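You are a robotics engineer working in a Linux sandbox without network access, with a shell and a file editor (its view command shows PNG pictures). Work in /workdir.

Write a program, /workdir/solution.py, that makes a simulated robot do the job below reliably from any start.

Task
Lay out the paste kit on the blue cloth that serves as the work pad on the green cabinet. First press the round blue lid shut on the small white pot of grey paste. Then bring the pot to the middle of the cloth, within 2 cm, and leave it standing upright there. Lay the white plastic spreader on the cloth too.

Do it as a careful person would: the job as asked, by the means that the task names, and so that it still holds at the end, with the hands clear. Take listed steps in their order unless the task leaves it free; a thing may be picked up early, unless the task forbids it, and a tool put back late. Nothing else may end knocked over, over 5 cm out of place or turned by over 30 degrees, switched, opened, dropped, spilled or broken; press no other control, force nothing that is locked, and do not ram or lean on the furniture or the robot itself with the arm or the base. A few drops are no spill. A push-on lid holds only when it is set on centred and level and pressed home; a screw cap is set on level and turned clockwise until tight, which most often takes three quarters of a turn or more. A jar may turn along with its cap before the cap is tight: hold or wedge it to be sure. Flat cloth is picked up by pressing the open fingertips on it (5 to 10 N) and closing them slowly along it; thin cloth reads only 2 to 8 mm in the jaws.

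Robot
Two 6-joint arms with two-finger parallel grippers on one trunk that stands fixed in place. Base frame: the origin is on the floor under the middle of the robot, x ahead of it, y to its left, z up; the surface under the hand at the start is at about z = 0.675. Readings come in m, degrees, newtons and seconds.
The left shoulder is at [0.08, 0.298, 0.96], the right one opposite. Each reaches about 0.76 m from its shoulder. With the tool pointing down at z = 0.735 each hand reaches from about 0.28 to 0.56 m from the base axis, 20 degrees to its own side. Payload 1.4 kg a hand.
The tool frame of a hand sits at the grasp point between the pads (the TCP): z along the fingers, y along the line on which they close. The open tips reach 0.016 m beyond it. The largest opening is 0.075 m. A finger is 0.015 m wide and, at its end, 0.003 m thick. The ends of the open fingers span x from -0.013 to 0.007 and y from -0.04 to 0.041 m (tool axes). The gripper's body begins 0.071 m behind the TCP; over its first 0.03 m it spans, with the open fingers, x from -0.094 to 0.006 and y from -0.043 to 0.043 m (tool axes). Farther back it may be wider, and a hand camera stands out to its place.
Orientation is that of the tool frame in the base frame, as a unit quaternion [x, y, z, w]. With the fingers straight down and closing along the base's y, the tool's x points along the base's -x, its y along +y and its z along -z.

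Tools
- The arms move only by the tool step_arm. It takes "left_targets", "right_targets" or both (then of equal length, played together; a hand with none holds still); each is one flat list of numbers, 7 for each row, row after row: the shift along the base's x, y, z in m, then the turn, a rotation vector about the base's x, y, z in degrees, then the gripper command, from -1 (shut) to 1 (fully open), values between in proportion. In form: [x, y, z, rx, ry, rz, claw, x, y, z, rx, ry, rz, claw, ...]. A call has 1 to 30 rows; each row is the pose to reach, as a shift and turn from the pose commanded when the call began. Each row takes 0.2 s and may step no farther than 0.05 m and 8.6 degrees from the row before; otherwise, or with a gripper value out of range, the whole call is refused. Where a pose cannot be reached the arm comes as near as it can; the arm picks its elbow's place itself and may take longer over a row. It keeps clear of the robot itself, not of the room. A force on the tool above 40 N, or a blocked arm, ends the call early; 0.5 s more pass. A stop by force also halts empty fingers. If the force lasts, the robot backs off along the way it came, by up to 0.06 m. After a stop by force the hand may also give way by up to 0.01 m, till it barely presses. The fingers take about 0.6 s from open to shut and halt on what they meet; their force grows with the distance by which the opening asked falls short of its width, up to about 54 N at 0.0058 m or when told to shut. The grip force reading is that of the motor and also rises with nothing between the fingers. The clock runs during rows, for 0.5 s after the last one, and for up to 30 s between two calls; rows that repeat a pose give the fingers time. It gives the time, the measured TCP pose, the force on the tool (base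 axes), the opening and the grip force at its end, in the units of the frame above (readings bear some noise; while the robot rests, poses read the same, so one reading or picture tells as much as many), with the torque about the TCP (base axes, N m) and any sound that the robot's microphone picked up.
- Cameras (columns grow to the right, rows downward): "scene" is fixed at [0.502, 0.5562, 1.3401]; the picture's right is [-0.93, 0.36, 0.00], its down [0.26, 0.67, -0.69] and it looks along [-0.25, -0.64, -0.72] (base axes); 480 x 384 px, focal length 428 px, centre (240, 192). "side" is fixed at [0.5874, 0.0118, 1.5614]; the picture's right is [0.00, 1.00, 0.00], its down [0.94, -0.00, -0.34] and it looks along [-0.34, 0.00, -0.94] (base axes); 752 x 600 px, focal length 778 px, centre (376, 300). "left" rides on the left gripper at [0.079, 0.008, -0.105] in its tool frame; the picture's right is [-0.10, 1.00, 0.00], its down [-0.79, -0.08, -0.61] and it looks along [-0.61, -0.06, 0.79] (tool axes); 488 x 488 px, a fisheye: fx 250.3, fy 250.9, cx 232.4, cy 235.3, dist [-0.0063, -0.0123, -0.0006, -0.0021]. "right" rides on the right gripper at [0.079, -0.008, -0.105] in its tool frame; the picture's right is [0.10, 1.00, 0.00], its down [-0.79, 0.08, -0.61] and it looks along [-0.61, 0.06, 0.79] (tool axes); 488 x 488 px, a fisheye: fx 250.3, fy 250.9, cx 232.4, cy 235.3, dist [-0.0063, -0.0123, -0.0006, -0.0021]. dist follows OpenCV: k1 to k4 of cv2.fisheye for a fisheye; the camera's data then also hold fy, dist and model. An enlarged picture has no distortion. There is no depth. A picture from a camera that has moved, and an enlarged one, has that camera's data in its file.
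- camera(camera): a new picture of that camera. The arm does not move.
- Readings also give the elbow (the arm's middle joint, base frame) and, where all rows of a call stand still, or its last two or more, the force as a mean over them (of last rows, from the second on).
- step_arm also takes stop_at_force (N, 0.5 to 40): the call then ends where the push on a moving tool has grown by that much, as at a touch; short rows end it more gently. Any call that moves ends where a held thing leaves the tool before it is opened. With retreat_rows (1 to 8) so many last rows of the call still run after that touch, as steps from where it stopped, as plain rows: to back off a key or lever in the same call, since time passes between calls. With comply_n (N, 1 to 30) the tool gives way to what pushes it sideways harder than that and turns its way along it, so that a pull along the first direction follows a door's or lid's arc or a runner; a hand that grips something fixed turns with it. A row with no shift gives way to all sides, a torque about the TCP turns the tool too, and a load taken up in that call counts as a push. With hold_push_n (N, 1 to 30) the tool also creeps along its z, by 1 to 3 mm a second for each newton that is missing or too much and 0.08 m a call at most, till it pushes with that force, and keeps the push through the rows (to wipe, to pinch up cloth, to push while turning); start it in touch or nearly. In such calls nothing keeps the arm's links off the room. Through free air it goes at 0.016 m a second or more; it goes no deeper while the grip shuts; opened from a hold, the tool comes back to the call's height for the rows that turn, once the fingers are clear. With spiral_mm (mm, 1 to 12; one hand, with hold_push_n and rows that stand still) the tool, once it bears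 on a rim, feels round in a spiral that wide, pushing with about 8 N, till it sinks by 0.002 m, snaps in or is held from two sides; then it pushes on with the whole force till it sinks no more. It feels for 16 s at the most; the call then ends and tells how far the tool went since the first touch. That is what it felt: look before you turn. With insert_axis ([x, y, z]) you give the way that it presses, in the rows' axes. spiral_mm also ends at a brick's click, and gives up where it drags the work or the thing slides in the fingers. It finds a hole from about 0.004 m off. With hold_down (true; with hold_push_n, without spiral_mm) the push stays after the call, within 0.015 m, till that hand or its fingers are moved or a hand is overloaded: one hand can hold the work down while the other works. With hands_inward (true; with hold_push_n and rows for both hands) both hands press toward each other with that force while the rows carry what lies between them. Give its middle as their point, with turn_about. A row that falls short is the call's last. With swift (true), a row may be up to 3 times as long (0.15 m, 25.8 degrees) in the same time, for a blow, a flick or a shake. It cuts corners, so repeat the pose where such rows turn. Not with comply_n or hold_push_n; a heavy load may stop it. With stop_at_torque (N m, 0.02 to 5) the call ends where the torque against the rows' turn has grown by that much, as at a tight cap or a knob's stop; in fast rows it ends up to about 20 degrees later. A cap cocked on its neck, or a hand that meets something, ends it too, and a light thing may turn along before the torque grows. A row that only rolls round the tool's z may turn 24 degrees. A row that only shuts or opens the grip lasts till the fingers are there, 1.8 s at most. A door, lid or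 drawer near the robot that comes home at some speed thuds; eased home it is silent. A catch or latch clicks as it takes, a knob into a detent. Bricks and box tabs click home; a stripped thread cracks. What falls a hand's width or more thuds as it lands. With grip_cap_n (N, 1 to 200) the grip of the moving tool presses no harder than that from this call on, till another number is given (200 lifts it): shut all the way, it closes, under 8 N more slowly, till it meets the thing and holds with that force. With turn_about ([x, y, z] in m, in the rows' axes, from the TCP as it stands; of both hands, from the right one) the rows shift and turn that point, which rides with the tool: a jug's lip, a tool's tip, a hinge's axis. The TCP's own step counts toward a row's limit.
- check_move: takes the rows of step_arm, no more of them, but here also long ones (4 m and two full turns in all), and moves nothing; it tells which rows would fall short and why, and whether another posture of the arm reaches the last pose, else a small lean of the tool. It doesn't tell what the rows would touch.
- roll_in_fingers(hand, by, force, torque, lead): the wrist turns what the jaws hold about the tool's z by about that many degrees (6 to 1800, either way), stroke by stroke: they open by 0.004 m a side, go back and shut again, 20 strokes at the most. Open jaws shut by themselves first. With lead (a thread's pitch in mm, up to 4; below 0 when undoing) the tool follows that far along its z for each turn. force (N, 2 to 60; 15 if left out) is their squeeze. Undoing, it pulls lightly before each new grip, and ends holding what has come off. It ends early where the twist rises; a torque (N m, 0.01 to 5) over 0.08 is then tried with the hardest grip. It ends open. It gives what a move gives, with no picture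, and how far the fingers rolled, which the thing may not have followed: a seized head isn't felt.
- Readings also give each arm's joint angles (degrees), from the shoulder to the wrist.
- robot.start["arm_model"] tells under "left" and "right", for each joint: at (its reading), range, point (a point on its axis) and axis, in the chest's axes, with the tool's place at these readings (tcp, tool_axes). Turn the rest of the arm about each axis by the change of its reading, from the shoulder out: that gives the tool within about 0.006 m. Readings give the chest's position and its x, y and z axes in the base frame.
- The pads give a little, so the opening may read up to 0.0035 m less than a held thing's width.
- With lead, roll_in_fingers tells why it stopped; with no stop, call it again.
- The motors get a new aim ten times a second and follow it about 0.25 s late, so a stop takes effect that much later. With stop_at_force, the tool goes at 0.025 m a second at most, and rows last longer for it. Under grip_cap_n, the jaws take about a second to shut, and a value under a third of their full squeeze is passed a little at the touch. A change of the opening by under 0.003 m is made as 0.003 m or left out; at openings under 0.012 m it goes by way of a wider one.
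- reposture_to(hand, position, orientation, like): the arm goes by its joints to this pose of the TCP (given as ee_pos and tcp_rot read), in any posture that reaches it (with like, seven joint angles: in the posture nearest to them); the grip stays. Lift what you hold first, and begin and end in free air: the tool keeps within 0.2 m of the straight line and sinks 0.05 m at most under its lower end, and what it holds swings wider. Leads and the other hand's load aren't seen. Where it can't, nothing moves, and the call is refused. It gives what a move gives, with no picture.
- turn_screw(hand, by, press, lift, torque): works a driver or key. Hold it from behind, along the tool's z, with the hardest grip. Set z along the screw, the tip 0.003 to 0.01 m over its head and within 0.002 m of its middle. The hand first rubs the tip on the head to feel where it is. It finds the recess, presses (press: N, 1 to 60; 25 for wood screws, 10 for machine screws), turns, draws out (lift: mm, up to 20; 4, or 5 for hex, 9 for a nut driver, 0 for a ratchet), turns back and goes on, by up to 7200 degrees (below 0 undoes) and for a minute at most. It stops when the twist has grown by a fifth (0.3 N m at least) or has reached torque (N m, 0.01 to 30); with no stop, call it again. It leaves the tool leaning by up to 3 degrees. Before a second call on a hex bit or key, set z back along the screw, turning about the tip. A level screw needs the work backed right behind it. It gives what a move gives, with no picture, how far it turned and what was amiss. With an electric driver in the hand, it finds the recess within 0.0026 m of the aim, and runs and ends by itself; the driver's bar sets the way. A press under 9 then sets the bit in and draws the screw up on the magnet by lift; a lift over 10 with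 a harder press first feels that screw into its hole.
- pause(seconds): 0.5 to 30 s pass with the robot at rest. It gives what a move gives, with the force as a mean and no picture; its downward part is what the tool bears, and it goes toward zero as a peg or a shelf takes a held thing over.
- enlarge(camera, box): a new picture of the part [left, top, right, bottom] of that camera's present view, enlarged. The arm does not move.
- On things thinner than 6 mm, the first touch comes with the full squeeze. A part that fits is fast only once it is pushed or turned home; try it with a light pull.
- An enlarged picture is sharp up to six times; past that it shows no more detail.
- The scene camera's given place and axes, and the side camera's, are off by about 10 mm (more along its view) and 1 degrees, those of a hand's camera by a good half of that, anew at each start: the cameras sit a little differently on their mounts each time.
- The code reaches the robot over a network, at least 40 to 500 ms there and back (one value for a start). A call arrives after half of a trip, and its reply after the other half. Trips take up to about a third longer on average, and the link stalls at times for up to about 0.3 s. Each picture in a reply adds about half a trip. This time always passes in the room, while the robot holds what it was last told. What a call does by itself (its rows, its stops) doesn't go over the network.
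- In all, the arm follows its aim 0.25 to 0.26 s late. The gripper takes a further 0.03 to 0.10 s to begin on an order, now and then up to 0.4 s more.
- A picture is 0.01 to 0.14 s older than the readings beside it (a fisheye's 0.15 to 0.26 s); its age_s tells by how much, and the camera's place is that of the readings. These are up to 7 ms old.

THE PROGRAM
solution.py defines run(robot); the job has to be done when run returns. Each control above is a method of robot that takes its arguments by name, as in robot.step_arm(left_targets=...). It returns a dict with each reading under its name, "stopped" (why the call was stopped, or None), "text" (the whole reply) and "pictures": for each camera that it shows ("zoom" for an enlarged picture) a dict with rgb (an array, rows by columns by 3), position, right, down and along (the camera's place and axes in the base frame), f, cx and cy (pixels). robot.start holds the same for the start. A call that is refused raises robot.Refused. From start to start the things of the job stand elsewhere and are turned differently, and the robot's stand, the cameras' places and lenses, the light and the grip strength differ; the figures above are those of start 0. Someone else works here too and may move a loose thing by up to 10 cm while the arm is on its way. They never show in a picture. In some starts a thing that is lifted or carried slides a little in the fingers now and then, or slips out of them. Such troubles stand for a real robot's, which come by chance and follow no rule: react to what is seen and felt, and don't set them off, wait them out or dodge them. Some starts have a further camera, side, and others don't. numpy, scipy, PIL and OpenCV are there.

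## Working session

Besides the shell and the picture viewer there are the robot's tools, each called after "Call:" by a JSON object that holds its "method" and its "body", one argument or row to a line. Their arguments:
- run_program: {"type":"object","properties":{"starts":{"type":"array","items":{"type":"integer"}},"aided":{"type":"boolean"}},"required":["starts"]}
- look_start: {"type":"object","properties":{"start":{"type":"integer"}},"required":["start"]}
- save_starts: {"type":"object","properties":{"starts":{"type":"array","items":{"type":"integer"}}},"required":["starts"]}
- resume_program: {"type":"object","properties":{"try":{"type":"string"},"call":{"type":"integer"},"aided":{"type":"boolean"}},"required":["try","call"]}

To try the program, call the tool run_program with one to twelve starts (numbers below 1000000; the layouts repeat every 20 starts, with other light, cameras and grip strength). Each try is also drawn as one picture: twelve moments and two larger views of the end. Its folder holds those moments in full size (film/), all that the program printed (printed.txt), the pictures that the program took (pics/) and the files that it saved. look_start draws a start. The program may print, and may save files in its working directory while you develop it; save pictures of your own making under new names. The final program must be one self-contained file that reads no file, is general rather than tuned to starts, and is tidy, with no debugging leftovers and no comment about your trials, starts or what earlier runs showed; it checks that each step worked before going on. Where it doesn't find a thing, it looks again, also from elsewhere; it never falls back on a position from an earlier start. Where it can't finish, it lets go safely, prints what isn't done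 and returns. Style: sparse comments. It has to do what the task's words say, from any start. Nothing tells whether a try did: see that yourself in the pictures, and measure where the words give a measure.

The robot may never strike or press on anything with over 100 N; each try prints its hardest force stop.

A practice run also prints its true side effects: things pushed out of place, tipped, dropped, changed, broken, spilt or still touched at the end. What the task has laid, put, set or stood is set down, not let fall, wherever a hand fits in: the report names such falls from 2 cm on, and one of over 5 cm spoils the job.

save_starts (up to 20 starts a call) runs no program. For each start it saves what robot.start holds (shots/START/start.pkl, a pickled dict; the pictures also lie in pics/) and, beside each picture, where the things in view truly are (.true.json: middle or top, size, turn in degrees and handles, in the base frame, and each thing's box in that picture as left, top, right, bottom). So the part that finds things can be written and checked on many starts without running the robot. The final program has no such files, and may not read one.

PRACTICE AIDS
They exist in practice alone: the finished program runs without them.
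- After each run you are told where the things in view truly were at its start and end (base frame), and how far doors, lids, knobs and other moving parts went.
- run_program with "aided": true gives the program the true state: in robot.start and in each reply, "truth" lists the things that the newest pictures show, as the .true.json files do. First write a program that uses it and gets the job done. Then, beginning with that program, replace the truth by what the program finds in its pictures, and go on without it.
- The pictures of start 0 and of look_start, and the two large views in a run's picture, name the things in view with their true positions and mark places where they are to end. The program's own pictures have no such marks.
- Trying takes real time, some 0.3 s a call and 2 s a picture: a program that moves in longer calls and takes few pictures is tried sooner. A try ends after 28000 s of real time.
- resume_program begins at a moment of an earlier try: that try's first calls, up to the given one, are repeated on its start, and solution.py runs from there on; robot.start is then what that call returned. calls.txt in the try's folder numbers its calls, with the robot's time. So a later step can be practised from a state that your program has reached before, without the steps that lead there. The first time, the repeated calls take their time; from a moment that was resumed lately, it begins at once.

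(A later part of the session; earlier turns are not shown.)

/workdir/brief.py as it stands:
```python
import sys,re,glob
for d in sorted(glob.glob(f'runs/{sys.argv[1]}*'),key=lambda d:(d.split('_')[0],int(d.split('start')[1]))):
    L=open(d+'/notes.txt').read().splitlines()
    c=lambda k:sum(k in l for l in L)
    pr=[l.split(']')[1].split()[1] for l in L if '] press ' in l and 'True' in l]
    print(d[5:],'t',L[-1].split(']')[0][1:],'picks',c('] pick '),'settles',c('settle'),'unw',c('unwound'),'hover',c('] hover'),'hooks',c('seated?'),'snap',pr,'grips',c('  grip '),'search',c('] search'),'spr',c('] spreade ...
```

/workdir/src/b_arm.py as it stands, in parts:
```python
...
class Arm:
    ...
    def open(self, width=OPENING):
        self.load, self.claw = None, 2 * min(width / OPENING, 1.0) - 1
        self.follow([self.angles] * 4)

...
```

Call:
{"method": "run_program", "body": {
  "starts": [100,101,102,103,104,105,106,107,108,109,110,111]
}}

```text
start 100: the program ran to its end; ended at 123 s after 71 calls; force stops 0; side effects: none; picture: runs/020_start100/film.png
truly, at the start (base frame, m): thermal paste pot middle [0.523, 0.227, 0.685], turned 38.0 degrees; microfibre cloth middle [0.451, -0.061, 0.678], its own corners [[0.286, 0.108, 0.678], [0.283, -0.215, 0.679], [0.606, -0.223, 0.678], [0.608, 0.1, 0.68]], 100% lying open; plastic paste spreader middle [0.35, 0.161, 0.678], turned 69.0 degrees; paste pot lid middle [0.44, 0.17, 0.68], turned -90.0 degrees; copper heat sink middle [0.635, 0.241, 0.68], turned -90.0 degrees; top second small parts cabinet drawer middle [0.715, -0.091, 0.923], slid to 0.0 (shut 0.0, open 0.125); charge button middle [0.715, 0.195, 0.707], slid to -0.0 (shut 0.0, open 0.002); top left small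 parts cabinet drawer middle [0.715, 0.006, 0.923], slid to 0.0 (shut 0.0, open 0.125); laptop processor middle [0.677, -0.091, 0.761], turned -90.0 degrees; second second small parts cabinet drawer middle [0.715, -0.091, 0.85], slid to 0.0 (shut 0.0, open 0.125); top third small parts cabinet drawer middle [0.715, -0.188, 0.923], slid to 0.0 (shut 0.0, open 0.125); second left small parts cabinet drawer middle [0.715, 0.006, 0.85], slid to 0.0 (shut 0.0, open 0.125); wireless card middle [0.681, 0.006, 0.761], turned -90.0 degrees; second third small parts cabinet drawer middle [0.715, -0.188, 0.85], slid to 0.0 (shut 0.0, open 0.125); battery charger middle [0.747, 0.275, 0.69], turned -90.0 degrees; third second small parts cabinet drawer middle [0.715, -0.091, 0.777], slid to 0.0 (shut 0.0, open 0.125)
truly, at the end (base frame, m): thermal paste pot middle [0.453, -0.06, 0.69], turned 6.0 degrees; microfibre cloth middle [0.451, -0.061, 0.678], its own corners [[0.286, 0.109, 0.678], [0.283, -0.215, 0.679], [0.606, -0.223, 0.678], [0.608, 0.1, 0.68]], 100% lying open; plastic paste spreader middle [0.493, 0.011, 0.683], turned 145.0 degrees; paste pot lid middle [0.453, -0.06, 0.698], turned -114.0 degrees; top right small parts cabinet drawer middle [0.715, -0.285, 0.923], slid to 0.0 (shut 0.0, open 0.125); second right small parts cabinet drawer middle [0.715, -0.285, 0.85], slid to 0.0 (shut 0.0, open 0.125); copper heat sink middle [0.635, 0.241, 0.68], turned -90.0 degrees; top third small parts cabinet drawer middle [0.715, -0.188, 0.923], slid to 0.0 (shut 0.0, open 0.125); third right small parts cabinet drawer middle [0.715, -0.285, 0.777], slid to 0.0 (shut 0.0, open 0.125); second third small parts cabinet drawer middle [0.715, -0.188, 0.85], slid to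 0.0 (shut 0.0, open 0.125); third third small parts cabinet drawer middle [0.715, -0.188, 0.777], slid to 0.0 (shut 0.0, open 0.125)
truly, parts that move: top second small parts cabinet drawer slides from 0 (shut) to 125 (open) mm: 0 at the start, 0 to 0 on the way, 0 at the end; charge button slides from 0 (shut) to 2 (open) mm: -0 at the start, -0 to -0 on the way, -0 at the end; top left small parts cabinet drawer slides from 0 (shut) to 125 (open) mm: 0 at the start, 0 to 0 on the way, 0 at the end; second second small parts cabinet drawer slides from 0 (shut) to 125 (open) mm: 0 at the start, 0 to 0 on the way, 0 at the end; top third small parts cabinet drawer slides from 0 (shut) to 125 (open) mm: 0 at the start, 0 to 0 on the way, 0 at the end; second left small parts cabinet drawer slides from 0 (shut) to 125 (open) mm: 0 at the start, 0 to 0 on the way, 0 at the end; second third small parts cabinet drawer slides from 0 (shut) to 125 (open) mm: 0 at the start, 0 to 0 on the way, 0 at the end; third second small parts cabinet drawer slides from 0 (shut) to 125 (open) mm: 0 at the start, 0 to 0 on the way, 0 at the end
Done.

start 101: the program ran to its end; ended at 113 s after 71 calls; force stops 0; side effects: none; picture: runs/020_start101/film.png
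truly, at the start (base frame, m): thermal paste pot middle [0.553, 0.172, 0.685], turned 99.0 degrees; microfibre cloth middle [0.501, -0.111, 0.678], its own corners [[0.336, 0.058, 0.678], [0.333, -0.265, 0.679], [0.656, -0.273, 0.678], [0.658, 0.05, 0.68]], 100% lying open; plastic paste spreader middle [0.362, 0.146, 0.678], turned -38.0 degrees; paste pot lid middle [0.49, 0.12, 0.68], turned -90.0 degrees; copper heat sink middle [0.685, 0.191, 0.68], turned -90.0 degrees; charge button middle [0.765, 0.145, 0.707], slid to -0.0 (shut 0.0, open 0.002); battery charger middle [0.797, 0.225, 0.69], turned -90.0 degrees
truly, at the end (base frame, m): thermal paste pot middle [0.499, -0.107, 0.69], turned 69.0 degrees; microfibre cloth middle [0.501, -0.111, 0.678], its own corners [[0.336, 0.059, 0.678], [0.333, -0.265, 0.679], [0.656, -0.273, 0.678], [0.658, 0.05, 0.68]], 100% lying open; plastic paste spreader middle [0.511, -0.02, 0.683], turned -38.0 degrees; paste pot lid middle [0.499, -0.107, 0.698], turned -111.0 degrees; top right small parts cabinet drawer middle [0.765, -0.336, 0.923], slid to 0.0 (shut 0.0, open 0.125)
truly, parts that move: charge button slides from 0 (shut) to 2 (open) mm: -0 at the start, -0 to -0 on the way, -0 at the end; top right small parts cabinet drawer slides from 0 (shut) to 125 (open) mm: 0 at the start, 0 to 0 on the way, 0 at the end; top third small parts cabinet drawer slides from 0 (shut) to 125 (open) mm: 0 at the start, 0 to 0 on the way, 0 at the end; second right small parts cabinet drawer slides from 0 (shut) to 125 (open) mm: 0 at the start, 0 to 0 on the way, 0 at the end; bottom left small parts cabinet drawer slides from 0 (shut) to 125 (open) mm: 0 at the start, 0 to 0 on the way, 0 at the end; third left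 small parts cabinet drawer slides from 0 (shut) to 125 (open) mm: 0 at the start, 0 to 0 on the way, 0 at the end; second left small parts cabinet drawer slides from 0 (shut) to 125 (open) mm: 0 at the start, 0 to 0 on the way, 0 at the end; top left small parts cabinet drawer slides from 0 (shut) to 125 (open) mm: 0 at the start, 0 to 0 on the way, 0 at the end
Done.

start 102: the program ran to its end; ended at 121 s after 68 calls; force stops 0; side effects: none; picture: runs/020_start102/film.png
truly, at the start (base frame, m): thermal paste pot middle [0.478, 0.239, 0.685], turned -167.0 degrees; microfibre cloth middle [0.451, -0.061, 0.678], its own corners [[0.286, 0.108, 0.678], [0.283, -0.215, 0.679], [0.606, -0.223, 0.678], [0.608, 0.1, 0.68]], 100% lying open; plastic paste spreader middle [0.312, 0.257, 0.678], turned -127.0 degrees; paste pot lid middle [0.44, 0.17, 0.68], turned -90.0 degrees; copper heat sink middle [0.635, 0.241, 0.68], turned -90.0 degrees; laptop processor middle [0.676, -0.092, 0.761], turned -90.0 degrees; wireless card middle [0.681, 0.005, 0.761], turned -90.0 degrees; top left small parts cabinet drawer middle [0.715, 0.005, 0.923], slid to 0.0 (shut 0.0, open 0.125); top second small parts cabinet drawer middle [0.715, -0.092, 0.923], slid to 0.0 (shut 0.0, open 0.125); second left small parts cabinet drawer middle [0.715, 0.005, 0.85], slid to 0.0 (shut 0.0, open 0.125); second second small parts cabinet drawer middle [0.715, -0.092, 0.85], slid to 0.0 (shut 0.0, open 0.125); third left small parts cabinet drawer middle [0.715, 0.005, 0.777], slid to 0.0 (shut 0.0, open 0.125); third second small parts cabinet drawer middle [0.715, -0.092, 0.777], slid to 0.0 (shut 0.0, open 0.125); top third small parts cabinet drawer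 middle [0.715, -0.189, 0.923], slid to 0.0 (shut 0.0, open 0.125); wireless card middle [0.717, 0.005, 0.761], turned -90.0 degrees; second third small parts cabinet drawer middle [0.715, -0.189, 0.85], slid to 0.0 (shut 0.0, open 0.125)
truly, at the end (base frame, m): thermal paste pot middle [0.451, -0.054, 0.69], turned 157.0 degrees; microfibre cloth middle [0.451, -0.061, 0.678], its own corners [[0.286, 0.108, 0.678], [0.283, -0.215, 0.679], [0.606, -0.223, 0.678], [0.608, 0.1, 0.68]], 100% lying open; plastic paste spreader middle [0.504, 0.011, 0.683], turned 148.0 degrees; paste pot lid middle [0.451, -0.054, 0.698], turned -113.0 degrees; top right small parts cabinet drawer middle [0.715, -0.286, 0.923], slid to 0.0 (shut 0.0, open 0.125); second right small parts cabinet drawer middle [0.715, -0.286, 0.85], slid to 0.0 (shut 0.0, open 0.125); copper heat sink middle [0.635, 0.241, 0.68], turned -90.0 degrees; top third small parts cabinet drawer middle [0.715, -0.189, 0.923], slid to 0.0 (shut 0.0, open 0.125); second third small parts cabinet drawer middle [0.715, -0.189, 0.85], slid to 0.0 (shut 0.0, open 0.125); third right small parts cabinet drawer middle [0.715, -0.286, 0.777], slid to 0.0 (shut 0.0, open 0.125); third third small parts cabinet drawer middle [0.715, -0.189, 0.777], slid to 0.0 (shut 0.0, open 0.125)
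truly, parts that move: top left small parts cabinet drawer slides from 0 (shut) to 125 (open) mm: 0 at the start, 0 to 0 on the way, 0 at the end; top second small parts cabinet drawer slides from 0 (shut) to 125 (open) mm: 0 at the start, 0 to 0 on the way, 0 at the end; second left small parts cabinet drawer slides from 0 (shut) to 125 (open) mm: 0 at the start, 0 to 0 on the way, 0 at the end; second second small parts cabinet drawer slides from 0 (shut) to 125 (open) mm: 0 at the start, 0 to 0 on the way, 0 at the end; third left small parts cabinet drawer slides from 0 (shut) to 125 (open) mm: 0 at the start, 0 to 0 on the way, 0 at the end; third second small parts cabinet drawer slides from 0 (shut) to 125 (open) mm: 0 at the start, 0 to 0 on the way, 0 at the end; top third small parts cabinet drawer slides from 0 (shut) to 125 (open) mm: 0 at the start, 0 to 0 on the way, 0 at the end; second third small parts cabinet drawer slides from 0 (shut) to 125 (open) mm: 0 at the start, 0 to 0 on the way, 0 at the end
Done.

start 103: the program ran to its end; ended at 105 s after 68 calls; force stops 0; side effects: none; picture: runs/020_start103/film.png
truly, at the start (base frame, m): thermal paste pot middle [0.534, 0.258, 0.685], turned -52.0 degrees; microfibre cloth middle [0.451, -0.061, 0.678], its own corners [[0.286, 0.108, 0.678], [0.283, -0.215, 0.679], [0.606, -0.223, 0.678], [0.608, 0.1, 0.68]], 100% lying open; plastic paste spreader middle [0.353, 0.166, 0.678], turned 101.0 degrees; paste pot lid middle [0.44, 0.17, 0.68], turned -90.0 degrees; copper heat sink middle [0.635, 0.241, 0.68], turned -90.0 degrees; charge button middle [0.715, 0.195, 0.707], slid to -0.0 (shut 0.0, open 0.002); top left small parts cabinet drawer middle [0.715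, 0.006, 0.923], slid to 0.0 (shut 0.0, open 0.125); wireless card middle [0.681, 0.006, 0.761], turned -90.0 degrees; second left small parts cabinet drawer middle [0.715, 0.006, 0.85], slid to 0.0 (shut 0.0, open 0.125); laptop processor middle [0.677, -0.091, 0.761], turned -90.0 degrees; top second small parts cabinet drawer middle [0.715, -0.091, 0.923], slid to 0.0 (shut 0.0, open 0.125); battery charger middle [0.747, 0.275, 0.69], turned -90.0 degrees
truly, at the end (base frame, m): thermal paste pot middle [0.45, -0.061, 0.69], turned -87.0 degrees; microfibre cloth middle [0.451, -0.061, 0.678], its own corners [[0.286, 0.109, 0.678], [0.283, -0.215, 0.679], [0.606, -0.223, 0.678], [0.607, 0.1, 0.68]], 100% lying open; plastic paste spreader middle [0.498, 0.007, 0.683], turned 148.0 degrees; paste pot lid middle [0.45, -0.061, 0.698], turned -114.0 degrees; top right small parts cabinet drawer middle [0.715, -0.285, 0.923], slid to 0.0 (shut 0.0, open 0.125); second right small parts cabinet drawer middle [0.715, -0.285, 0.85], slid to 0.0 (shut 0.0, open 0.125); copper heat sink middle [0.635, 0.241, 0.68], turned -90.0 degrees; top third small parts cabinet drawer middle [0.715, -0.188, 0.923], slid to 0.0 (shut 0.0, open 0.125); third right small parts cabinet drawer middle [0.715, -0.285, 0.777], slid to 0.0 (shut 0.0, open 0.125); second third small parts cabinet drawer middle [0.715, -0.188, 0.85], slid to 0.0 (shut 0.0, open 0.125); third third small parts cabinet drawer middle [0.715, -0.188, 0.777], slid to 0.0 (shut 0.0, open 0.125)
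truly, parts that move: charge button slides from 0 (shut) to 2 (open) mm: -0 at the start, -0 to -0 on the way, -0 at the end; top left small parts cabinet drawer slides from 0 (shut) to 125 (open) mm: 0 at the start, 0 to 0 on the way, 0 at the end; second left small parts cabinet drawer slides from 0 (shut) to 125 (open) mm: 0 at the start, 0 to 0 on the way, 0 at the end; top second small parts cabinet drawer slides from 0 (shut) to 125 (open) mm: 0 at the start, 0 to 0 on the way, 0 at the end; top right small parts cabinet drawer slides from 0 (shut) to 125 (open) mm: 0 at the start, 0 to 0 on the way, 0 at the end; second right small parts cabinet drawer slides from 0 (shut) to 125 (open) mm: 0 at the start, 0 to 0 on the way, 0 at the end; top third small parts cabinet drawer slides from 0 (shut) to 125 (open) mm: 0 at the start, 0 to 0 on the way, 0 at the end; third right small parts cabinet drawer slides from 0 (shut) to 125 (open) mm: 0 at the start, 0 to 0 on the way, 0 at the end
Done.

start 104: the program ran to its end; ended at 154 s after 95 calls; force stops 0; side effects: none; picture: runs/020_start104/film.png
truly, at the start (base frame, m): thermal paste pot middle [0.611, 0.115, 0.685], turned 58.0 degrees; microfibre cloth middle [0.551, -0.161, 0.678], its own corners [[0.386, 0.008, 0.678], [0.383, -0.315, 0.679], [0.706, -0.323, 0.678], [0.708, 0.0, 0.68]], 100% lying open; plastic paste spreader middle [0.402, 0.115, 0.678], turned -101.0 degrees; paste pot lid middle [0.54, 0.07, 0.68], turned -90.0 degrees; laptop processor middle [0.776, -0.192, 0.761], turned -90.0 degrees; copper heat sink middle [0.735, 0.141, 0.68], turned -90.0 degrees; top second small parts cabinet drawer middle [0.815, -0.192, 0.923], slid to 0.0 (shut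 0.0, open 0.125); second second small parts cabinet drawer middle [0.815, -0.192, 0.85], slid to 0.0 (shut 0.0, open 0.125); wireless card middle [0.78, -0.095, 0.761], turned -90.0 degrees; top third small parts cabinet drawer middle [0.815, -0.289, 0.923], slid to 0.0 (shut 0.0, open 0.125)
truly, at the end (base frame, m): thermal paste pot middle [0.553, -0.159, 0.69], turned 32.0 degrees; microfibre cloth middle [0.55, -0.161, 0.678], its own corners [[0.385, 0.008, 0.678], [0.383, -0.315, 0.679], [0.706, -0.323, 0.678], [0.708, 0.0, 0.68]], 100% lying open; plastic paste spreader middle [0.471, -0.053, 0.683], turned -39.0 degrees; paste pot lid middle [0.553, -0.159, 0.698], turned -112.0 degrees
truly, parts that move: top second small parts cabinet drawer slides from 0 (shut) to 125 (open) mm: 0 at the start, 0 to 0 on the way, 0 at the end; second second small parts cabinet drawer slides from 0 (shut) to 125 (open) mm: 0 at the start, 0 to 0 on the way, 0 at the end; top third small parts cabinet drawer slides from 0 (shut) to 125 (open) mm: 0 at the start, 0 to 0 on the way, 0 at the end; charge button slides from 0 (shut) to 2 (open) mm: -0 at the start, -0 to -0 on the way, -0 at the end; third left small parts cabinet drawer slides from 0 (shut) to 125 (open) mm: 0 at the start, 0 to 0 on the way, 0 at the end; bottom left small parts cabinet drawer slides from 0 (shut) to 125 (open) mm: 0 at the start, 0 to 0 on the way, 0 at the end; second left small parts cabinet drawer slides from 0 (shut) to 125 (open) mm: 0 at the start, 0 to 0 on the way, 0 at the end; top left small parts cabinet drawer slides from 0 (shut) to 125 (open) mm: 0 at the start, 0 to 0 on the way, 0 at the end
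Done.

start 105: the program ran to its end; ended at 108 s after 71 calls; force stops 0; side effects: none; picture: runs/020_start105/film.png
truly, at the start (base frame, m): thermal paste pot middle [0.521, 0.257, 0.685], turned -67.0 degrees; microfibre cloth middle [0.451, -0.061, 0.678], its own corners [[0.286, 0.108, 0.678], [0.283, -0.215, 0.679], [0.606, -0.223, 0.678], [0.608, 0.1, 0.68]], 100% lying open; plastic paste spreader middle [0.352, 0.262, 0.678], turned -123.0 degrees; paste pot lid middle [0.44, 0.17, 0.68], turned -90.0 degrees; copper heat sink middle [0.635, 0.241, 0.68], turned -90.0 degrees; top left small parts cabinet drawer middle [0.715, 0.006, 0.923], slid to 0.0 (shut 0.0, open 0.125); top second small parts cabinet drawer middle [0.715, -0.091, 0.923], slid to 0.0 (shut 0.0, open 0.125); laptop processor middle [0.677, -0.091, 0.761], turned -90.0 degrees; wireless card middle [0.681, 0.006, 0.761], turned -90.0 degrees
truly, at the end (base frame, m): thermal paste pot middle [0.453, -0.057, 0.69], turned -106.0 degrees; microfibre cloth middle [0.451, -0.061, 0.678], its own corners [[0.288, 0.109, 0.678], [0.283, -0.214, 0.679], [0.606, -0.223, 0.678], [0.608, 0.1, 0.68]], 100% lying open; plastic paste spreader middle [0.504, 0.011, 0.683], turned 148.0 degrees; paste pot lid middle [0.453, -0.057, 0.698], turned -113.0 degrees; top right small parts cabinet drawer middle [0.715, -0.285, 0.923], slid to 0.0 (shut 0.0, open 0.125); second right small parts cabinet drawer middle [0.715, -0.285, 0.85], slid to 0.0 (shut 0.0, open 0.125); copper heat sink middle [0.635, 0.241, 0.68], turned -90.0 degrees; top third small parts cabinet drawer middle [0.715, -0.188, 0.923], slid to 0.0 (shut 0.0, open 0.125); third right small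 parts cabinet drawer middle [0.715, -0.285, 0.777], slid to 0.0 (shut 0.0, open 0.125); second third small parts cabinet drawer middle [0.715, -0.188, 0.85], slid to 0.0 (shut 0.0, open 0.125); third third small parts cabinet drawer middle [0.715, -0.188, 0.777], slid to 0.0 (shut 0.0, open 0.125)
truly, parts that move: top left small parts cabinet drawer slides from 0 (shut) to 125 (open) mm: 0 at the start, 0 to 0 on the way, 0 at the end; top second small parts cabinet drawer slides from 0 (shut) to 125 (open) mm: 0 at the start, 0 to 0 on the way, 0 at the end; top right small parts cabinet drawer slides from 0 (shut) to 125 (open) mm: 0 at the start, 0 to 0 on the way, 0 at the end; second right small parts cabinet drawer slides from 0 (shut) to 125 (open) mm: 0 at the start, 0 to 0 on the way, 0 at the end; top third small parts cabinet drawer slides from 0 (shut) to 125 (open) mm: 0 at the start, 0 to 0 on the way, 0 at the end; third right small parts cabinet drawer slides from 0 (shut) to 125 (open) mm: 0 at the start, 0 to 0 on the way, 0 at the end; second third small parts cabinet drawer slides from 0 (shut) to 125 (open) mm: 0 at the start, 0 to 0 on the way, 0 at the end; third third small parts cabinet drawer slides from 0 (shut) to 125 (open) mm: 0 at the start, 0 to 0 on the way, 0 at the end
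Done.

start 106: the program ran to its end; ended at 121 s after 80 calls; force stops 0; side effects: none; picture: runs/020_start106/film.png
truly, at the start (base frame, m): thermal paste pot middle [0.62, 0.179, 0.685], turned -65.0 degrees; microfibre cloth middle [0.551, -0.111, 0.678], its own corners [[0.386, 0.058, 0.678], [0.383, -0.265, 0.679], [0.706, -0.273, 0.678], [0.708, 0.05, 0.68]], 100% lying open; plastic paste spreader middle [0.418, 0.17, 0.678], turned -101.0 degrees; paste pot lid middle [0.54, 0.12, 0.68], turned -90.0 degrees; copper heat sink middle [0.735, 0.191, 0.68], turned -90.0 degrees
truly, at the end (base frame, m): thermal paste pot middle [0.554, -0.103, 0.69], turned -92.0 degrees; microfibre cloth middle [0.55, -0.111, 0.678], its own corners [[0.386, 0.059, 0.678], [0.383, -0.264, 0.679], [0.706, -0.273, 0.678], [0.707, 0.05, 0.68]], 100% lying open; plastic paste spreader middle [0.467, -0.015, 0.683], turned -39.0 degrees; paste pot lid middle [0.554, -0.103, 0.698], turned -110.0 degrees
truly, parts that move: bottom left small parts cabinet drawer slides from 0 (shut) to 125 (open) mm: 0 at the start, 0 to 0 on the way, 0 at the end; third left small parts cabinet drawer slides from 0 (shut) to 125 (open) mm: 0 at the start, 0 to 0 on the way, 0 at the end; second left small parts cabinet drawer slides from 0 (shut) to 125 (open) mm: 0 at the start, 0 to 0 on the way, 0 at the end; top left small parts cabinet drawer slides from 0 (shut) to 125 (open) mm: 0 at the start, 0 to 0 on the way, 0 at the end; bottom second small parts cabinet drawer slides from 0 (shut) to 125 (open) mm: 0 at the start, 0 to 0 on the way, 0 at the end; charge button slides from 0 (shut) to 2 (open) mm: -0 at the start, -0 to -0 on the way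, -0 at the end; third second small parts cabinet drawer slides from 0 (shut) to 125 (open) mm: 0 at the start, 0 to 0 on the way, 0 at the end; second second small parts cabinet drawer slides from 0 (shut) to 125 (open) mm: 0 at the start, 0 to 0 on the way, 0 at the end
Done.

start 107: the program ran to its end; ended at 108 s after 73 calls; force stops 0; side effects: none; picture: runs/020_start107/film.png
truly, at the start (base frame, m): thermal paste pot middle [0.519, 0.174, 0.685], turned -110.0 degrees; microfibre cloth middle [0.451, -0.111, 0.678], its own corners [[0.286, 0.058, 0.678], [0.283, -0.265, 0.679], [0.606, -0.273, 0.678], [0.608, 0.05, 0.68]], 100% lying open; plastic paste spreader middle [0.314, 0.151, 0.678], turned -152.0 degrees; paste pot lid middle [0.44, 0.12, 0.68], turned -90.0 degrees; copper heat sink middle [0.635, 0.191, 0.68], turned -90.0 degrees; laptop processor middle [0.676, -0.142, 0.761], turned -90.0 degrees; wireless card middle [0.68, -0.045, 0.761], turned -90.0 degrees; second second small parts cabinet drawer middle [0.715, -0.142, 0.85], slid to 0.0 (shut 0.0, open 0.125); top second small parts cabinet drawer middle [0.715, -0.142, 0.923], slid to 0.0 (shut 0.0, open 0.125); second left small parts cabinet drawer middle [0.715, -0.045, 0.85], slid to 0.0 (shut 0.0, open 0.125); third second small parts cabinet drawer middle [0.715, -0.142, 0.777], slid to 0.0 (shut 0.0, open 0.125); top left small parts cabinet drawer middle [0.715, -0.045, 0.923], slid to 0.0 (shut 0.0, open 0.125); second third small parts cabinet drawer middle [0.715, -0.239, 0.85], slid to 0.0 (shut 0.0, open 0.125); top third small parts cabinet drawer middle [0.715, -0.239, 0.923], slid to 0.0 (shut 0.0, open 0.125); charge button middle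 [0.715, 0.145, 0.707], slid to -0.0 (shut 0.0, open 0.002); third left small parts cabinet drawer middle [0.715, -0.045, 0.777], slid to 0.0 (shut 0.0, open 0.125)
truly, at the end (base frame, m): thermal paste pot middle [0.456, -0.112, 0.69], turned -140.0 degrees; microfibre cloth middle [0.45, -0.111, 0.678], its own corners [[0.286, 0.058, 0.678], [0.283, -0.265, 0.679], [0.606, -0.273, 0.678], [0.608, 0.049, 0.68]], 100% lying open; plastic paste spreader middle [0.502, -0.042, 0.683], turned 140.0 degrees; paste pot lid middle [0.456, -0.112, 0.698], turned -110.0 degrees; top right small parts cabinet drawer middle [0.715, -0.336, 0.923], slid to 0.0 (shut 0.0, open 0.125); second right small parts cabinet drawer middle [0.715, -0.336, 0.85], slid to 0.0 (shut 0.0, open 0.125); top third small parts cabinet drawer middle [0.715, -0.239, 0.923], slid to 0.0 (shut 0.0, open 0.125); second third small parts cabinet drawer middle [0.715, -0.239, 0.85], slid to 0.0 (shut 0.0, open 0.125); third right small parts cabinet drawer middle [0.715, -0.336, 0.777], slid to 0.0 (shut 0.0, open 0.125); copper heat sink middle [0.635, 0.191, 0.68], turned -90.0 degrees; third third small parts cabinet drawer middle [0.715, -0.239, 0.777], slid to 0.0 (shut 0.0, open 0.125); top second small parts cabinet drawer middle [0.715, -0.142, 0.923], slid to 0.0 (shut 0.0, open 0.125); second second small parts cabinet drawer middle [0.715, -0.142, 0.85], slid to 0.0 (shut 0.0, open 0.125)
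truly, parts that move: second second small parts cabinet drawer slides from 0 (shut) to 125 (open) mm: 0 at the start, 0 to 0 on the way, 0 at the end; top second small parts cabinet drawer slides from 0 (shut) to 125 (open) mm: 0 at the start, 0 to 0 on the way, 0 at the end; second left small parts cabinet drawer slides from 0 (shut) to 125 (open) mm: 0 at the start, 0 to 0 on the way, 0 at the end; third second small parts cabinet drawer slides from 0 (shut) to 125 (open) mm: 0 at the start, 0 to 0 on the way, 0 at the end; top left small parts cabinet drawer slides from 0 (shut) to 125 (open) mm: 0 at the start, 0 to 0 on the way, 0 at the end; second third small parts cabinet drawer slides from 0 (shut) to 125 (open) mm: 0 at the start, 0 to 0 on the way, 0 at the end; top third small parts cabinet drawer slides from 0 (shut) to 125 (open) mm: 0 at the start, 0 to 0 on the way, 0 at the end; charge button slides from 0 (shut) to 2 (open) mm: -0 at the start, -0 to -0 on the way, -0 at the end
Done.

start 108: the program ran to its end; ended at 127 s after 72 calls; force stops 0; side effects: none; picture: runs/020_start108/film.png
truly, at the start (base frame, m): thermal paste pot middle [0.479, 0.209, 0.685], turned 46.0 degrees; microfibre cloth middle [0.451, -0.111, 0.678], its own corners [[0.286, 0.058, 0.678], [0.283, -0.265, 0.679], [0.606, -0.273, 0.678], [0.608, 0.05, 0.68]], 100% lying open; plastic paste spreader middle [0.348, 0.164, 0.678], turned 78.0 degrees; paste pot lid middle [0.44, 0.12, 0.68], turned -90.0 degrees; copper heat sink middle [0.635, 0.191, 0.68], turned -90.0 degrees; top second small parts cabinet drawer middle [0.715, -0.142, 0.923], slid to 0.0 (shut 0.0, open 0.125); top left small parts cabinet drawer middle [0.715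, -0.045, 0.923], slid to 0.0 (shut 0.0, open 0.125); laptop processor middle [0.676, -0.142, 0.761], turned -90.0 degrees; second second small parts cabinet drawer middle [0.715, -0.142, 0.85], slid to 0.0 (shut 0.0, open 0.125); wireless card middle [0.68, -0.045, 0.761], turned -90.0 degrees; second left small parts cabinet drawer middle [0.715, -0.045, 0.85], slid to 0.0 (shut 0.0, open 0.125); top third small parts cabinet drawer middle [0.715, -0.239, 0.923], slid to 0.0 (shut 0.0, open 0.125); charge button middle [0.715, 0.145, 0.707], slid to -0.0 (shut 0.0, open 0.002); second third small parts cabinet drawer middle [0.715, -0.239, 0.85], slid to 0.0 (shut 0.0, open 0.125); third second small parts cabinet drawer middle [0.715, -0.142, 0.777], slid to 0.0 (shut 0.0, open 0.125); third left small parts cabinet drawer middle [0.715, -0.045, 0.777], slid to 0.0 (shut 0.0, open 0.125)
truly, at the end (base frame, m): thermal paste pot middle [0.458, -0.108, 0.69], turned 9.0 degrees; microfibre cloth middle [0.45, -0.111, 0.678], its own corners [[0.286, 0.058, 0.678], [0.283, -0.265, 0.679], [0.606, -0.273, 0.678], [0.607, 0.049, 0.68]], 100% lying open; plastic paste spreader middle [0.507, -0.045, 0.683], turned 141.0 degrees; paste pot lid middle [0.458, -0.108, 0.698], turned -111.0 degrees; top right small parts cabinet drawer middle [0.715, -0.336, 0.923], slid to 0.0 (shut 0.0, open 0.125); second right small parts cabinet drawer middle [0.715, -0.336, 0.85], slid to 0.0 (shut 0.0, open 0.125); top third small parts cabinet drawer middle [0.715, -0.239, 0.923], slid to 0.0 (shut 0.0, open 0.125); second third small parts cabinet drawer middle [0.715, -0.239, 0.85], slid to 0.0 (shut 0.0, open 0.125); third right small parts cabinet drawer middle [0.715, -0.336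, 0.777], slid to 0.0 (shut 0.0, open 0.125); copper heat sink middle [0.635, 0.191, 0.68], turned -90.0 degrees; third third small parts cabinet drawer middle [0.715, -0.239, 0.777], slid to 0.0 (shut 0.0, open 0.125); laptop processor middle [0.676, -0.142, 0.761], turned -90.0 degrees; top second small parts cabinet drawer middle [0.715, -0.142, 0.923], slid to 0.0 (shut 0.0, open 0.125); second second small parts cabinet drawer middle [0.715, -0.142, 0.85], slid to 0.0 (shut 0.0, open 0.125)
truly, parts that move: top second small parts cabinet drawer slides from 0 (shut) to 125 (open) mm: 0 at the start, 0 to 0 on the way, 0 at the end; top left small parts cabinet drawer slides from 0 (shut) to 125 (open) mm: 0 at the start, 0 to 0 on the way, 0 at the end; second second small parts cabinet drawer slides from 0 (shut) to 125 (open) mm: 0 at the start, 0 to 0 on the way, 0 at the end; second left small parts cabinet drawer slides from 0 (shut) to 125 (open) mm: 0 at the start, 0 to 0 on the way, 0 at the end; top third small parts cabinet drawer slides from 0 (shut) to 125 (open) mm: 0 at the start, 0 to 0 on the way, 0 at the end; charge button slides from 0 (shut) to 2 (open) mm: -0 at the start, -0 to -0 on the way, -0 at the end; second third small parts cabinet drawer slides from 0 (shut) to 125 (open) mm: 0 at the start, 0 to 0 on the way, 0 at the end; third second small parts cabinet drawer slides from 0 (shut) to 125 (open) mm: 0 at the start, 0 to 0 on the way, 0 at the end
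Done.

start 109: the program ran to its end; ended at 107 s after 68 calls; force stops 0; side effects: none; picture: runs/020_start109/film.png
truly, at the start (base frame, m): thermal paste pot middle [0.528, 0.214, 0.685], turned -169.0 degrees; microfibre cloth middle [0.451, -0.061, 0.678], its own corners [[0.286, 0.108, 0.678], [0.283, -0.215, 0.679], [0.606, -0.223, 0.678], [0.608, 0.1, 0.68]], 100% lying open; plastic paste spreader middle [0.411, 0.263, 0.678], turned 61.0 degrees; paste pot lid middle [0.44, 0.17, 0.68], turned -90.0 degrees; copper heat sink middle [0.635, 0.241, 0.68], turned -90.0 degrees; laptop processor middle [0.676, -0.092, 0.761], turned -90.0 degrees; charge button middle [0.715, 0.195, 0.707], slid to -0.0 (shut 0.0, open 0.002); top second small parts cabinet drawer middle [0.715, -0.092, 0.923], slid to 0.0 (shut 0.0, open 0.125); wireless card middle [0.681, 0.005, 0.761], turned -90.0 degrees; second second small parts cabinet drawer middle [0.715, -0.092, 0.85], slid to 0.0 (shut 0.0, open 0.125); top left small parts cabinet drawer middle [0.715, 0.005, 0.923], slid to 0.0 (shut 0.0, open 0.125); second left small parts cabinet drawer middle [0.715, 0.005, 0.85], slid to 0.0 (shut 0.0, open 0.125); battery charger middle [0.747, 0.275, 0.69], turned -90.0 degrees; top third small parts cabinet drawer middle [0.715, -0.189, 0.923], slid to 0.0 (shut 0.0, open 0.125); second third small parts cabinet drawer middle [0.715, -0.189, 0.85], slid to 0.0 (shut 0.0, open 0.125); third second small parts cabinet drawer middle [0.715, -0.092, 0.777], slid to 0.0 (shut 0.0, open 0.125)
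truly, at the end (base frame, m): thermal paste pot middle [0.455, -0.06, 0.69], turned 156.0 degrees; microfibre cloth middle [0.451, -0.061, 0.678], its own corners [[0.286, 0.109, 0.678], [0.283, -0.215, 0.679], [0.606, -0.223, 0.678], [0.608, 0.1, 0.68]], 100% lying open; plastic paste spreader middle [0.48, 0.021, 0.683], turned -36.0 degrees; paste pot lid middle [0.455, -0.06, 0.698], turned -113.0 degrees; top right small parts cabinet drawer middle [0.715, -0.286, 0.923], slid to 0.0 (shut 0.0, open 0.125); second right small parts cabinet drawer middle [0.715, -0.286, 0.85], slid to 0.0 (shut 0.0, open 0.125); copper heat sink middle [0.635, 0.241, 0.68], turned -90.0 degrees; top third small parts cabinet drawer middle [0.715, -0.189, 0.923], slid to 0.0 (shut 0.0, open 0.125); third right small parts cabinet drawer middle [0.715, -0.286, 0.777], slid to 0.0 (shut 0.0, open 0.125); second third small parts cabinet drawer middle [0.715, -0.189, 0.85], slid to 0.0 (shut 0.0, open 0.125); third third small parts cabinet drawer middle [0.715, -0.189, 0.777], slid to 0.0 (shut 0.0, open 0.125)
truly, parts that move: charge button slides from 0 (shut) to 2 (open) mm: -0 at the start, -0 to -0 on the way, -0 at the end; top second small parts cabinet drawer slides from 0 (shut) to 125 (open) mm: 0 at the start, 0 to 0 on the way, 0 at the end; second second small parts cabinet drawer slides from 0 (shut) to 125 (open) mm: 0 at the start, 0 to 0 on the way, 0 at the end; top left small parts cabinet drawer slides from 0 (shut) to 125 (open) mm: 0 at the start, 0 to 0 on the way, 0 at the end; second left small parts cabinet drawer slides from 0 (shut) to 125 (open) mm: 0 at the start, 0 to 0 on the way, 0 at the end; top third small parts cabinet drawer slides from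 0 (shut) to 125 (open) mm: 0 at the start, 0 to 0 on the way, 0 at the end; second third small parts cabinet drawer slides from 0 (shut) to 125 (open) mm: 0 at the start, 0 to 0 on the way, 0 at the end; third second small parts cabinet drawer slides from 0 (shut) to 125 (open) mm: 0 at the start, 0 to 0 on the way, 0 at the end
Done.

start 110: the program ran to its end; ended at 119 s after 78 calls; force stops 0; side effects: none; picture: runs/020_start110/film.png
truly, at the start (base frame, m): thermal paste pot middle [0.576, 0.174, 0.685], turned 85.0 degrees; microfibre cloth middle [0.501, -0.111, 0.678], its own corners [[0.336, 0.058, 0.678], [0.333, -0.265, 0.679], [0.656, -0.273, 0.678], [0.658, 0.05, 0.68]], 100% lying open; plastic paste spreader middle [0.378, 0.108, 0.678], turned -179.0 degrees; paste pot lid middle [0.49, 0.12, 0.68], turned -90.0 degrees; copper heat sink middle [0.685, 0.191, 0.68], turned -90.0 degrees; charge button middle [0.765, 0.145, 0.707], slid to -0.0 (shut 0.0, open 0.002); second left small parts cabinet drawer middle [0.765, -0.045, 0.85], slid to 0.0 (shut 0.0, open 0.125); second second small parts cabinet drawer middle [0.765, -0.142, 0.85], slid to 0.0 (shut 0.0, open 0.125); top left small parts cabinet drawer middle [0.765, -0.045, 0.923], slid to 0.0 (shut 0.0, open 0.125); top second small parts cabinet drawer middle [0.765, -0.142, 0.923], slid to 0.0 (shut 0.0, open 0.125)
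truly, at the end (base frame, m): thermal paste pot middle [0.503, -0.11, 0.69], turned 55.0 degrees; microfibre cloth middle [0.501, -0.111, 0.678], its own corners [[0.337, 0.059, 0.678], [0.333, -0.265, 0.679], [0.656, -0.273, 0.678], [0.657, 0.05, 0.68]], 100% lying open; plastic paste spreader middle [0.537, -0.042, 0.683], turned 145.0 degrees; paste pot lid middle [0.503, -0.11, 0.698], turned -110.0 degrees; top right small parts cabinet drawer middle [0.765, -0.336, 0.923], slid to 0.0 (shut 0.0, open 0.125); top third small parts cabinet drawer middle [0.765, -0.239, 0.923], slid to 0.0 (shut 0.0, open 0.125); second right small parts cabinet drawer middle [0.765, -0.336, 0.85], slid to 0.0 (shut 0.0, open 0.125)
truly, parts that move: charge button slides from 0 (shut) to 2 (open) mm: -0 at the start, -0 to -0 on the way, -0 at the end; second left small parts cabinet drawer slides from 0 (shut) to 125 (open) mm: 0 at the start, 0 to 0 on the way, 0 at the end; second second small parts cabinet drawer slides from 0 (shut) to 125 (open) mm: 0 at the start, 0 to 0 on the way, 0 at the end; top left small parts cabinet drawer slides from 0 (shut) to 125 (open) mm: 0 at the start, 0 to 0 on the way, 0 at the end; top second small parts cabinet drawer slides from 0 (shut) to 125 (open) mm: 0 at the start, 0 to 0 on the way, 0 at the end; top right small parts cabinet drawer slides from 0 (shut) to 125 (open) mm: 0 at the start, 0 to 0 on the way, 0 at the end; third left small parts cabinet drawer slides from 0 (shut) to 125 (open) mm: 0 at the start, 0 to 0 on the way, 0 at the end; bottom left small parts cabinet drawer slides from 0 (shut) to 125 (open) mm: 0 at the start, 0 to 0 on the way, 0 at the end
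Done.

start 111: the program ran to its end; ended at 166 s after 110 calls; force stops 0; side effects: none; picture: runs/020_start111/film.png
truly, at the start (base frame, m): thermal paste pot middle [0.568, 0.16, 0.685], turned 49.0 degrees; microfibre cloth middle [0.501, -0.111, 0.678], its own corners [[0.336, 0.058, 0.678], [0.333, -0.265, 0.679], [0.656, -0.273, 0.678], [0.658, 0.05, 0.68]], 100% lying open; plastic paste spreader middle [0.395, 0.166, 0.678], turned -110.0 degrees; paste pot lid middle [0.49, 0.12, 0.68], turned -90.0 degrees; copper heat sink middle [0.685, 0.191, 0.68], turned -90.0 degrees; charge button middle [0.765, 0.145, 0.707], slid to -0.0 (shut 0.0, open 0.002); wireless card middle [0.73, -0.045, 0.761], turned -90.0 degrees; top left small parts cabinet drawer middle [0.765, -0.045, 0.923], slid to 0.0 (shut 0.0, open 0.125); second left small parts cabinet drawer middle [0.765, -0.045, 0.85], slid to 0.0 (shut 0.0, open 0.125); battery charger middle [0.797, 0.225, 0.69], turned -90.0 degrees; third left small parts cabinet drawer middle [0.765, -0.045, 0.777], slid to 0.0 (shut 0.0, open 0.125); wireless card middle [0.766, -0.045, 0.761], turned -90.0 degrees
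truly, at the end (base frame, m): thermal paste pot middle [0.501, -0.11, 0.69], turned 21.0 degrees; microfibre cloth middle [0.501, -0.111, 0.678], its own corners [[0.336, 0.058, 0.678], [0.333, -0.265, 0.679], [0.656, -0.273, 0.678], [0.658, 0.05, 0.68]], 100% lying open; plastic paste spreader middle [0.518, -0.007, 0.683], turned -35.0 degrees; paste pot lid middle [0.501, -0.11, 0.698], turned -111.0 degrees; top right small parts cabinet drawer middle [0.765, -0.336, 0.923], slid to 0.0 (shut 0.0, open 0.125); top third small parts cabinet drawer middle [0.765, -0.239, 0.923], slid to 0.0 (shut 0.0, open 0.125); second right small parts cabinet drawer middle [0.765, -0.336, 0.85], slid to 0.0 (shut 0.0, open 0.125)
truly, parts that move: charge button slides from 0 (shut) to 2 (open) mm: -0 at the start, -0 to -0 on the way, -0 at the end; top left small parts cabinet drawer slides from 0 (shut) to 125 (open) mm: 0 at the start, 0 to 0 on the way, 0 at the end; second left small parts cabinet drawer slides from 0 (shut) to 125 (open) mm: 0 at the start, 0 to 0 on the way, 0 at the end; third left small parts cabinet drawer slides from 0 (shut) to 125 (open) mm: 0 at the start, 0 to 0 on the way, 0 at the end; top right small parts cabinet drawer slides from 0 (shut) to 125 (open) mm: 0 at the start, 0 to 0 on the way, 0 at the end; bottom left small parts cabinet drawer slides from 0 (shut) to 125 (open) mm: 0 at the start, 0 to 0 on the way, 0 at the end; bottom second small parts cabinet drawer slides from 0 (shut) to 125 (open) mm: 0 at the start, 0 to 0 on the way, 0 at the end; third second small parts cabinet drawer slides from 0 (shut) to 125 (open) mm: 0 at the start, 0 to 0 on the way, 0 at the end
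Done.
```

```bash
cd /workdir; python3 brief.py 020; python3 - <<'E'
import glob,re,numpy as np
for d in sorted(glob.glob('/workdir/runs/020*')):
    N=open(d+'/notes.txt').read().splitlines()
    g=[]
    for l in N:
        if '  grasp [' in l:
            v=[float(x) for x in re.findall(r'-?\d+\.?\d*(?:e-?\d+)?',l.split('grasp')[1])]
            g.append(round(np.linalg.norm(v[:3]),1))
    print(d[-3:],N[0].split('cameras')[1],g)
E
ls runs/020_start111; grep -v "settle\|  lower\|  rise\|tips" runs/020_start111/notes.txt | sed 's/\[nan nan nan\]//g; s/true//g' | cut -c1-130 | sed -n '18,60p'
```

```text
020_start100 t 71 122.4 picks 2 settles 11 unw 0 hover 2 hooks 1 snap ['12'] grips 2 search 3 spr 2 surv 6 notips 1 TROUBLE [] []
020_start101 t 71 112.1 picks 2 settles 11 unw 1 hover 2 hooks 1 snap ['9'] grips 2 search 3 spr 2 surv 6 notips 0 TROUBLE [] []
020_start102 t 68 119.4 picks 3 settles 7 unw 0 hover 2 hooks 1 snap ['9'] grips 2 search 3 spr 2 surv 6 notips 0 TROUBLE [] []
020_start103 t 68 104.3 picks 2 settles 10 unw 0 hover 2 hooks 1 snap ['9'] grips 2 search 3 spr 2 surv 6 notips 0 TROUBLE [] []
020_start104 t 95 153.4 picks 4 settles 13 unw 0 hover 2 hooks 1 snap ['9'] grips 3 search 4 spr 3 surv 8 notips 1 TROUBLE [] []
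020_start105 t 71 107.6 picks 2 settles 10 unw 0 hover 3 hooks 1 snap ['9'] grips 2 search 3 spr 2 surv 6 notips 0 TROUBLE [] []
020_start106 t 80 120.6 picks 2 settles 16 unw 0 hover 2 hooks 1 snap ['9'] grips 2 search 3 spr 2 surv 6 notips 1 TROUBLE [] []
020_start107 t 73 107.9 picks 2 settles 12 unw 0 hover 2 hooks 1 snap ['12'] grips 2 search 3 spr 2 surv 3 notips 0 TROUBLE [] []
020_start108 t 72 125.4 picks 2 settles 11 unw 0 hover 2 hooks 1 snap ['12'] grips 2 search 3 spr 2 surv 3 notips 2 TROUBLE [] []
020_start109 t 68 106.3 picks 2 settles 8 unw 0 hover 2 hooks 1 snap ['9'] grips 2 search 3 spr 2 surv 6 notips 0 TROUBLE [] []
020_start110 t 78 118.7 picks 2 settles 13 unw 0 hover 3 hooks 1 snap ['12'] grips 2 search 3 spr 2 surv 6 notips 0 TROUBLE [] []
020_start111 t 110 165.6 picks 5 settles 23 unw 0 hover 2 hooks 1 snap ['12'] grips 3 search 4 spr 3 surv 7 notips 0 TROUBLE [] []
100  ['scene', 'right', 'left', 'side'] [np.float64(1.4), np.float64(0.1), np.float64(0.1), np.float64(0.1), np.float64(0.4)]
101  ['scene', 'right', 'left', 'side'] [np.float64(2.6), np.float64(0.1), np.float64(0.2), np.float64(0.1), np.float64(0.6)]
102  ['scene', 'right', 'left', 'side'] [np.float64(1.0), np.float64(0.1), np.float64(0.3), np.float64(0.1), np.float64(0.7)]
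103  ['scene', 'right', 'left', 'side'] [np.float64(1.0), np.float64(0.3), np.float64(0.3), np.float64(0.3), np.float64(0.7)]
104  ['scene', 'right', 'left', 'side'] [np.float64(2.2), np.float64(0.2), np.float64(0.4), np.float64(0.4), np.float64(0.6), np.float64(2.2)]
105  ['scene', 'right', 'left', 'side'] [np.float64(2.5), np.float64(0.0), np.float64(0.1), np.float64(0.1), np.float64(0.3), np.float64(0.7)]
106  ['scene', 'right', 'left', 'side'] [np.float64(7.2), np.float64(0.6), np.float64(0.2), np.float64(0.3), np.float64(0.5)]
107  ['scene', 'right', 'left', 'side'] [np.float64(1.6), np.float64(0.0), np.float64(0.5), np.float64(0.5), np.float64(1.3)]
108  ['scene', 'right', 'left', 'side'] [np.float64(4.6), np.float64(0.1), np.float64(0.1), np.float64(0.3), np.float64(0.4)]
109  ['scene', 'right', 'left', 'side'] [np.float64(1.4), np.float64(0.2), np.float64(0.3), np.float64(0.3), np.float64(0.5)]
110  ['scene', 'right', 'left', 'side'] [np.float64(0.7), np.float64(0.1), np.float64(0.2), np.float64(0.3), np.float64(0.0), np.float64(0.7)]
111  ['scene', 'right', 'left', 'side'] [np.float64(2.7), np.float64(0.1), np.float64(0.1), np.float64(0.1), np.float64(0.5), np.float64(1.8)]
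calls.txt
film
film.png
log.pkl
notes.txt
pics
printed.txt
solution.py
[18 24.9] hook down 
[19 27.0] hook swept [-0.413  0.888 -0.396] 
[20 32.0] hook level 5.04 [ 0.9 -1.2 -6. ] 
[22 33.2]   grasp [-0.055 -0.022  0.054] [ 0.148  0.077 -0.001] [0.848 0.848]
[22 33.2] seated? [ 1.1 -0.3 13.5] 0.938 [0.153 0.289]  False
[23 35.1] press 9 False [ 2.4 -0.6 10.5] 
[24 36.3]    !! ['heard: snap'] None
[24 36.3] press 12 True [ 0.6  0.  10.5] 
[27 40.1]   grasp [-0.056  0.01   0.031] [ 0.214 -0.063 -0.003] [0.87 0.87]
[27 40.1] follows? [-0.512  0.17   0.237] 0.896 
[29 45.0]   grasp [-0.204  0.205 -0.362] [ 0.751 -0.737 -0.013] [0.636 0.636]
[38 55.8]   eased [ 2.6 -2.3  7.7]
[41 59.5]   measure shut pot  [ 0.452 -0.107] [0.886 0.886] from near [-1.4  0.5 -7.2]
[43 64.9] survey 1 shut pot [ -3.4 -10.2   0. ] 1  
[44 64.9] survey 2 shut pot [ -7.  -14.9   0. ] 0.15  
[44 64.9] anchor shut pot [ -4.8 -14.8   0. ] cloth off 
[46 69.2]   measure shut pot  [-0.4 -1.4] [0.836 0.   ] from near [ -7.8 -26.4  -8.1]
[46 69.2] pick shut pot 15 None [  7.7  24.8 -44.6]  
[48 70.8]   measure shut pot  [ 0.111 -0.279] [0.8 0.8] from near [ 0.8 -1.  -0.1]
[48 70.8] pick shut pot 15 None [ -1.3   1.3 -49.1]  
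[54 78.1]   measure shut pot  [-0.055 -0.582] [0.729 0.729 0.729 0.271 0.229 0.729 0.729 0.729 0.214 0.729 0.236 0.186
 0.221 0.179 0.164 0.186] from near [-0.2 -0.4 -2.7]
[54 78.1] pick shut pot 15 0 [-0.8 -0.2  2. ]  
[54 78.1] anchor shut pot [ 6.7 25.9  0. ] cloth off 
[55 82.2]   grip 0.0477
[58 84.8]   grasp [-0.4 -0.  -1.8] [ 0.4  1.  -0. ] [0.6   0.593]
[66 94.8]   eased [ 2.3  0.5 -2.7]
[69 98.5]   measure shut pot  [ 0.09  -0.636] [0.807 0.807] from near [-0.7  0.5  3. ]
[71 102.5] survey 1 shut pot [ 0.1 -2.   0. ] 1  
[72 102.5] survey 2 shut pot [-1. -5.  0.] 0.148  
[72 102.5] anchor shut pot [2.7 8.1 0. ] cloth off 
[73 102.5] search spreader [0.395 0.16  0.675] 
[75 106.4] spreader  70.7 None [ -7.8 -14.4 -70.9] [ -1.7  -0.8 -86.8]
[78 111.3] search spreader [0.444 0.2   0.685] 
[80 116.8] spreader  79.5 None [  1.9  13.9 -71. ] [ -1.8  -1.1 -85.4]
[82 121.7] spreader  78.9 None [  3.8   3.9 -36.1] [ 0.089  0.096 -0.813]
[90 133.6]   eased [ 0.7 -0.5 -5.1]
[91 136.5]   grip 0.0089
[102 154.0]   eased [0.5 0.3 2.1]
[106 159.4] search spreader [ 0.521 -0.028  0.685] 
[109 165.6] survey 1 shut pot [ 0.1 -2.1  0. ] 1  
[110 165.6] survey 2 shut pot [-1.1 -5.1  0. ] 0.149  
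[110 165.6] anchor shut pot [2.7 8.1 0. ] cloth off 
```

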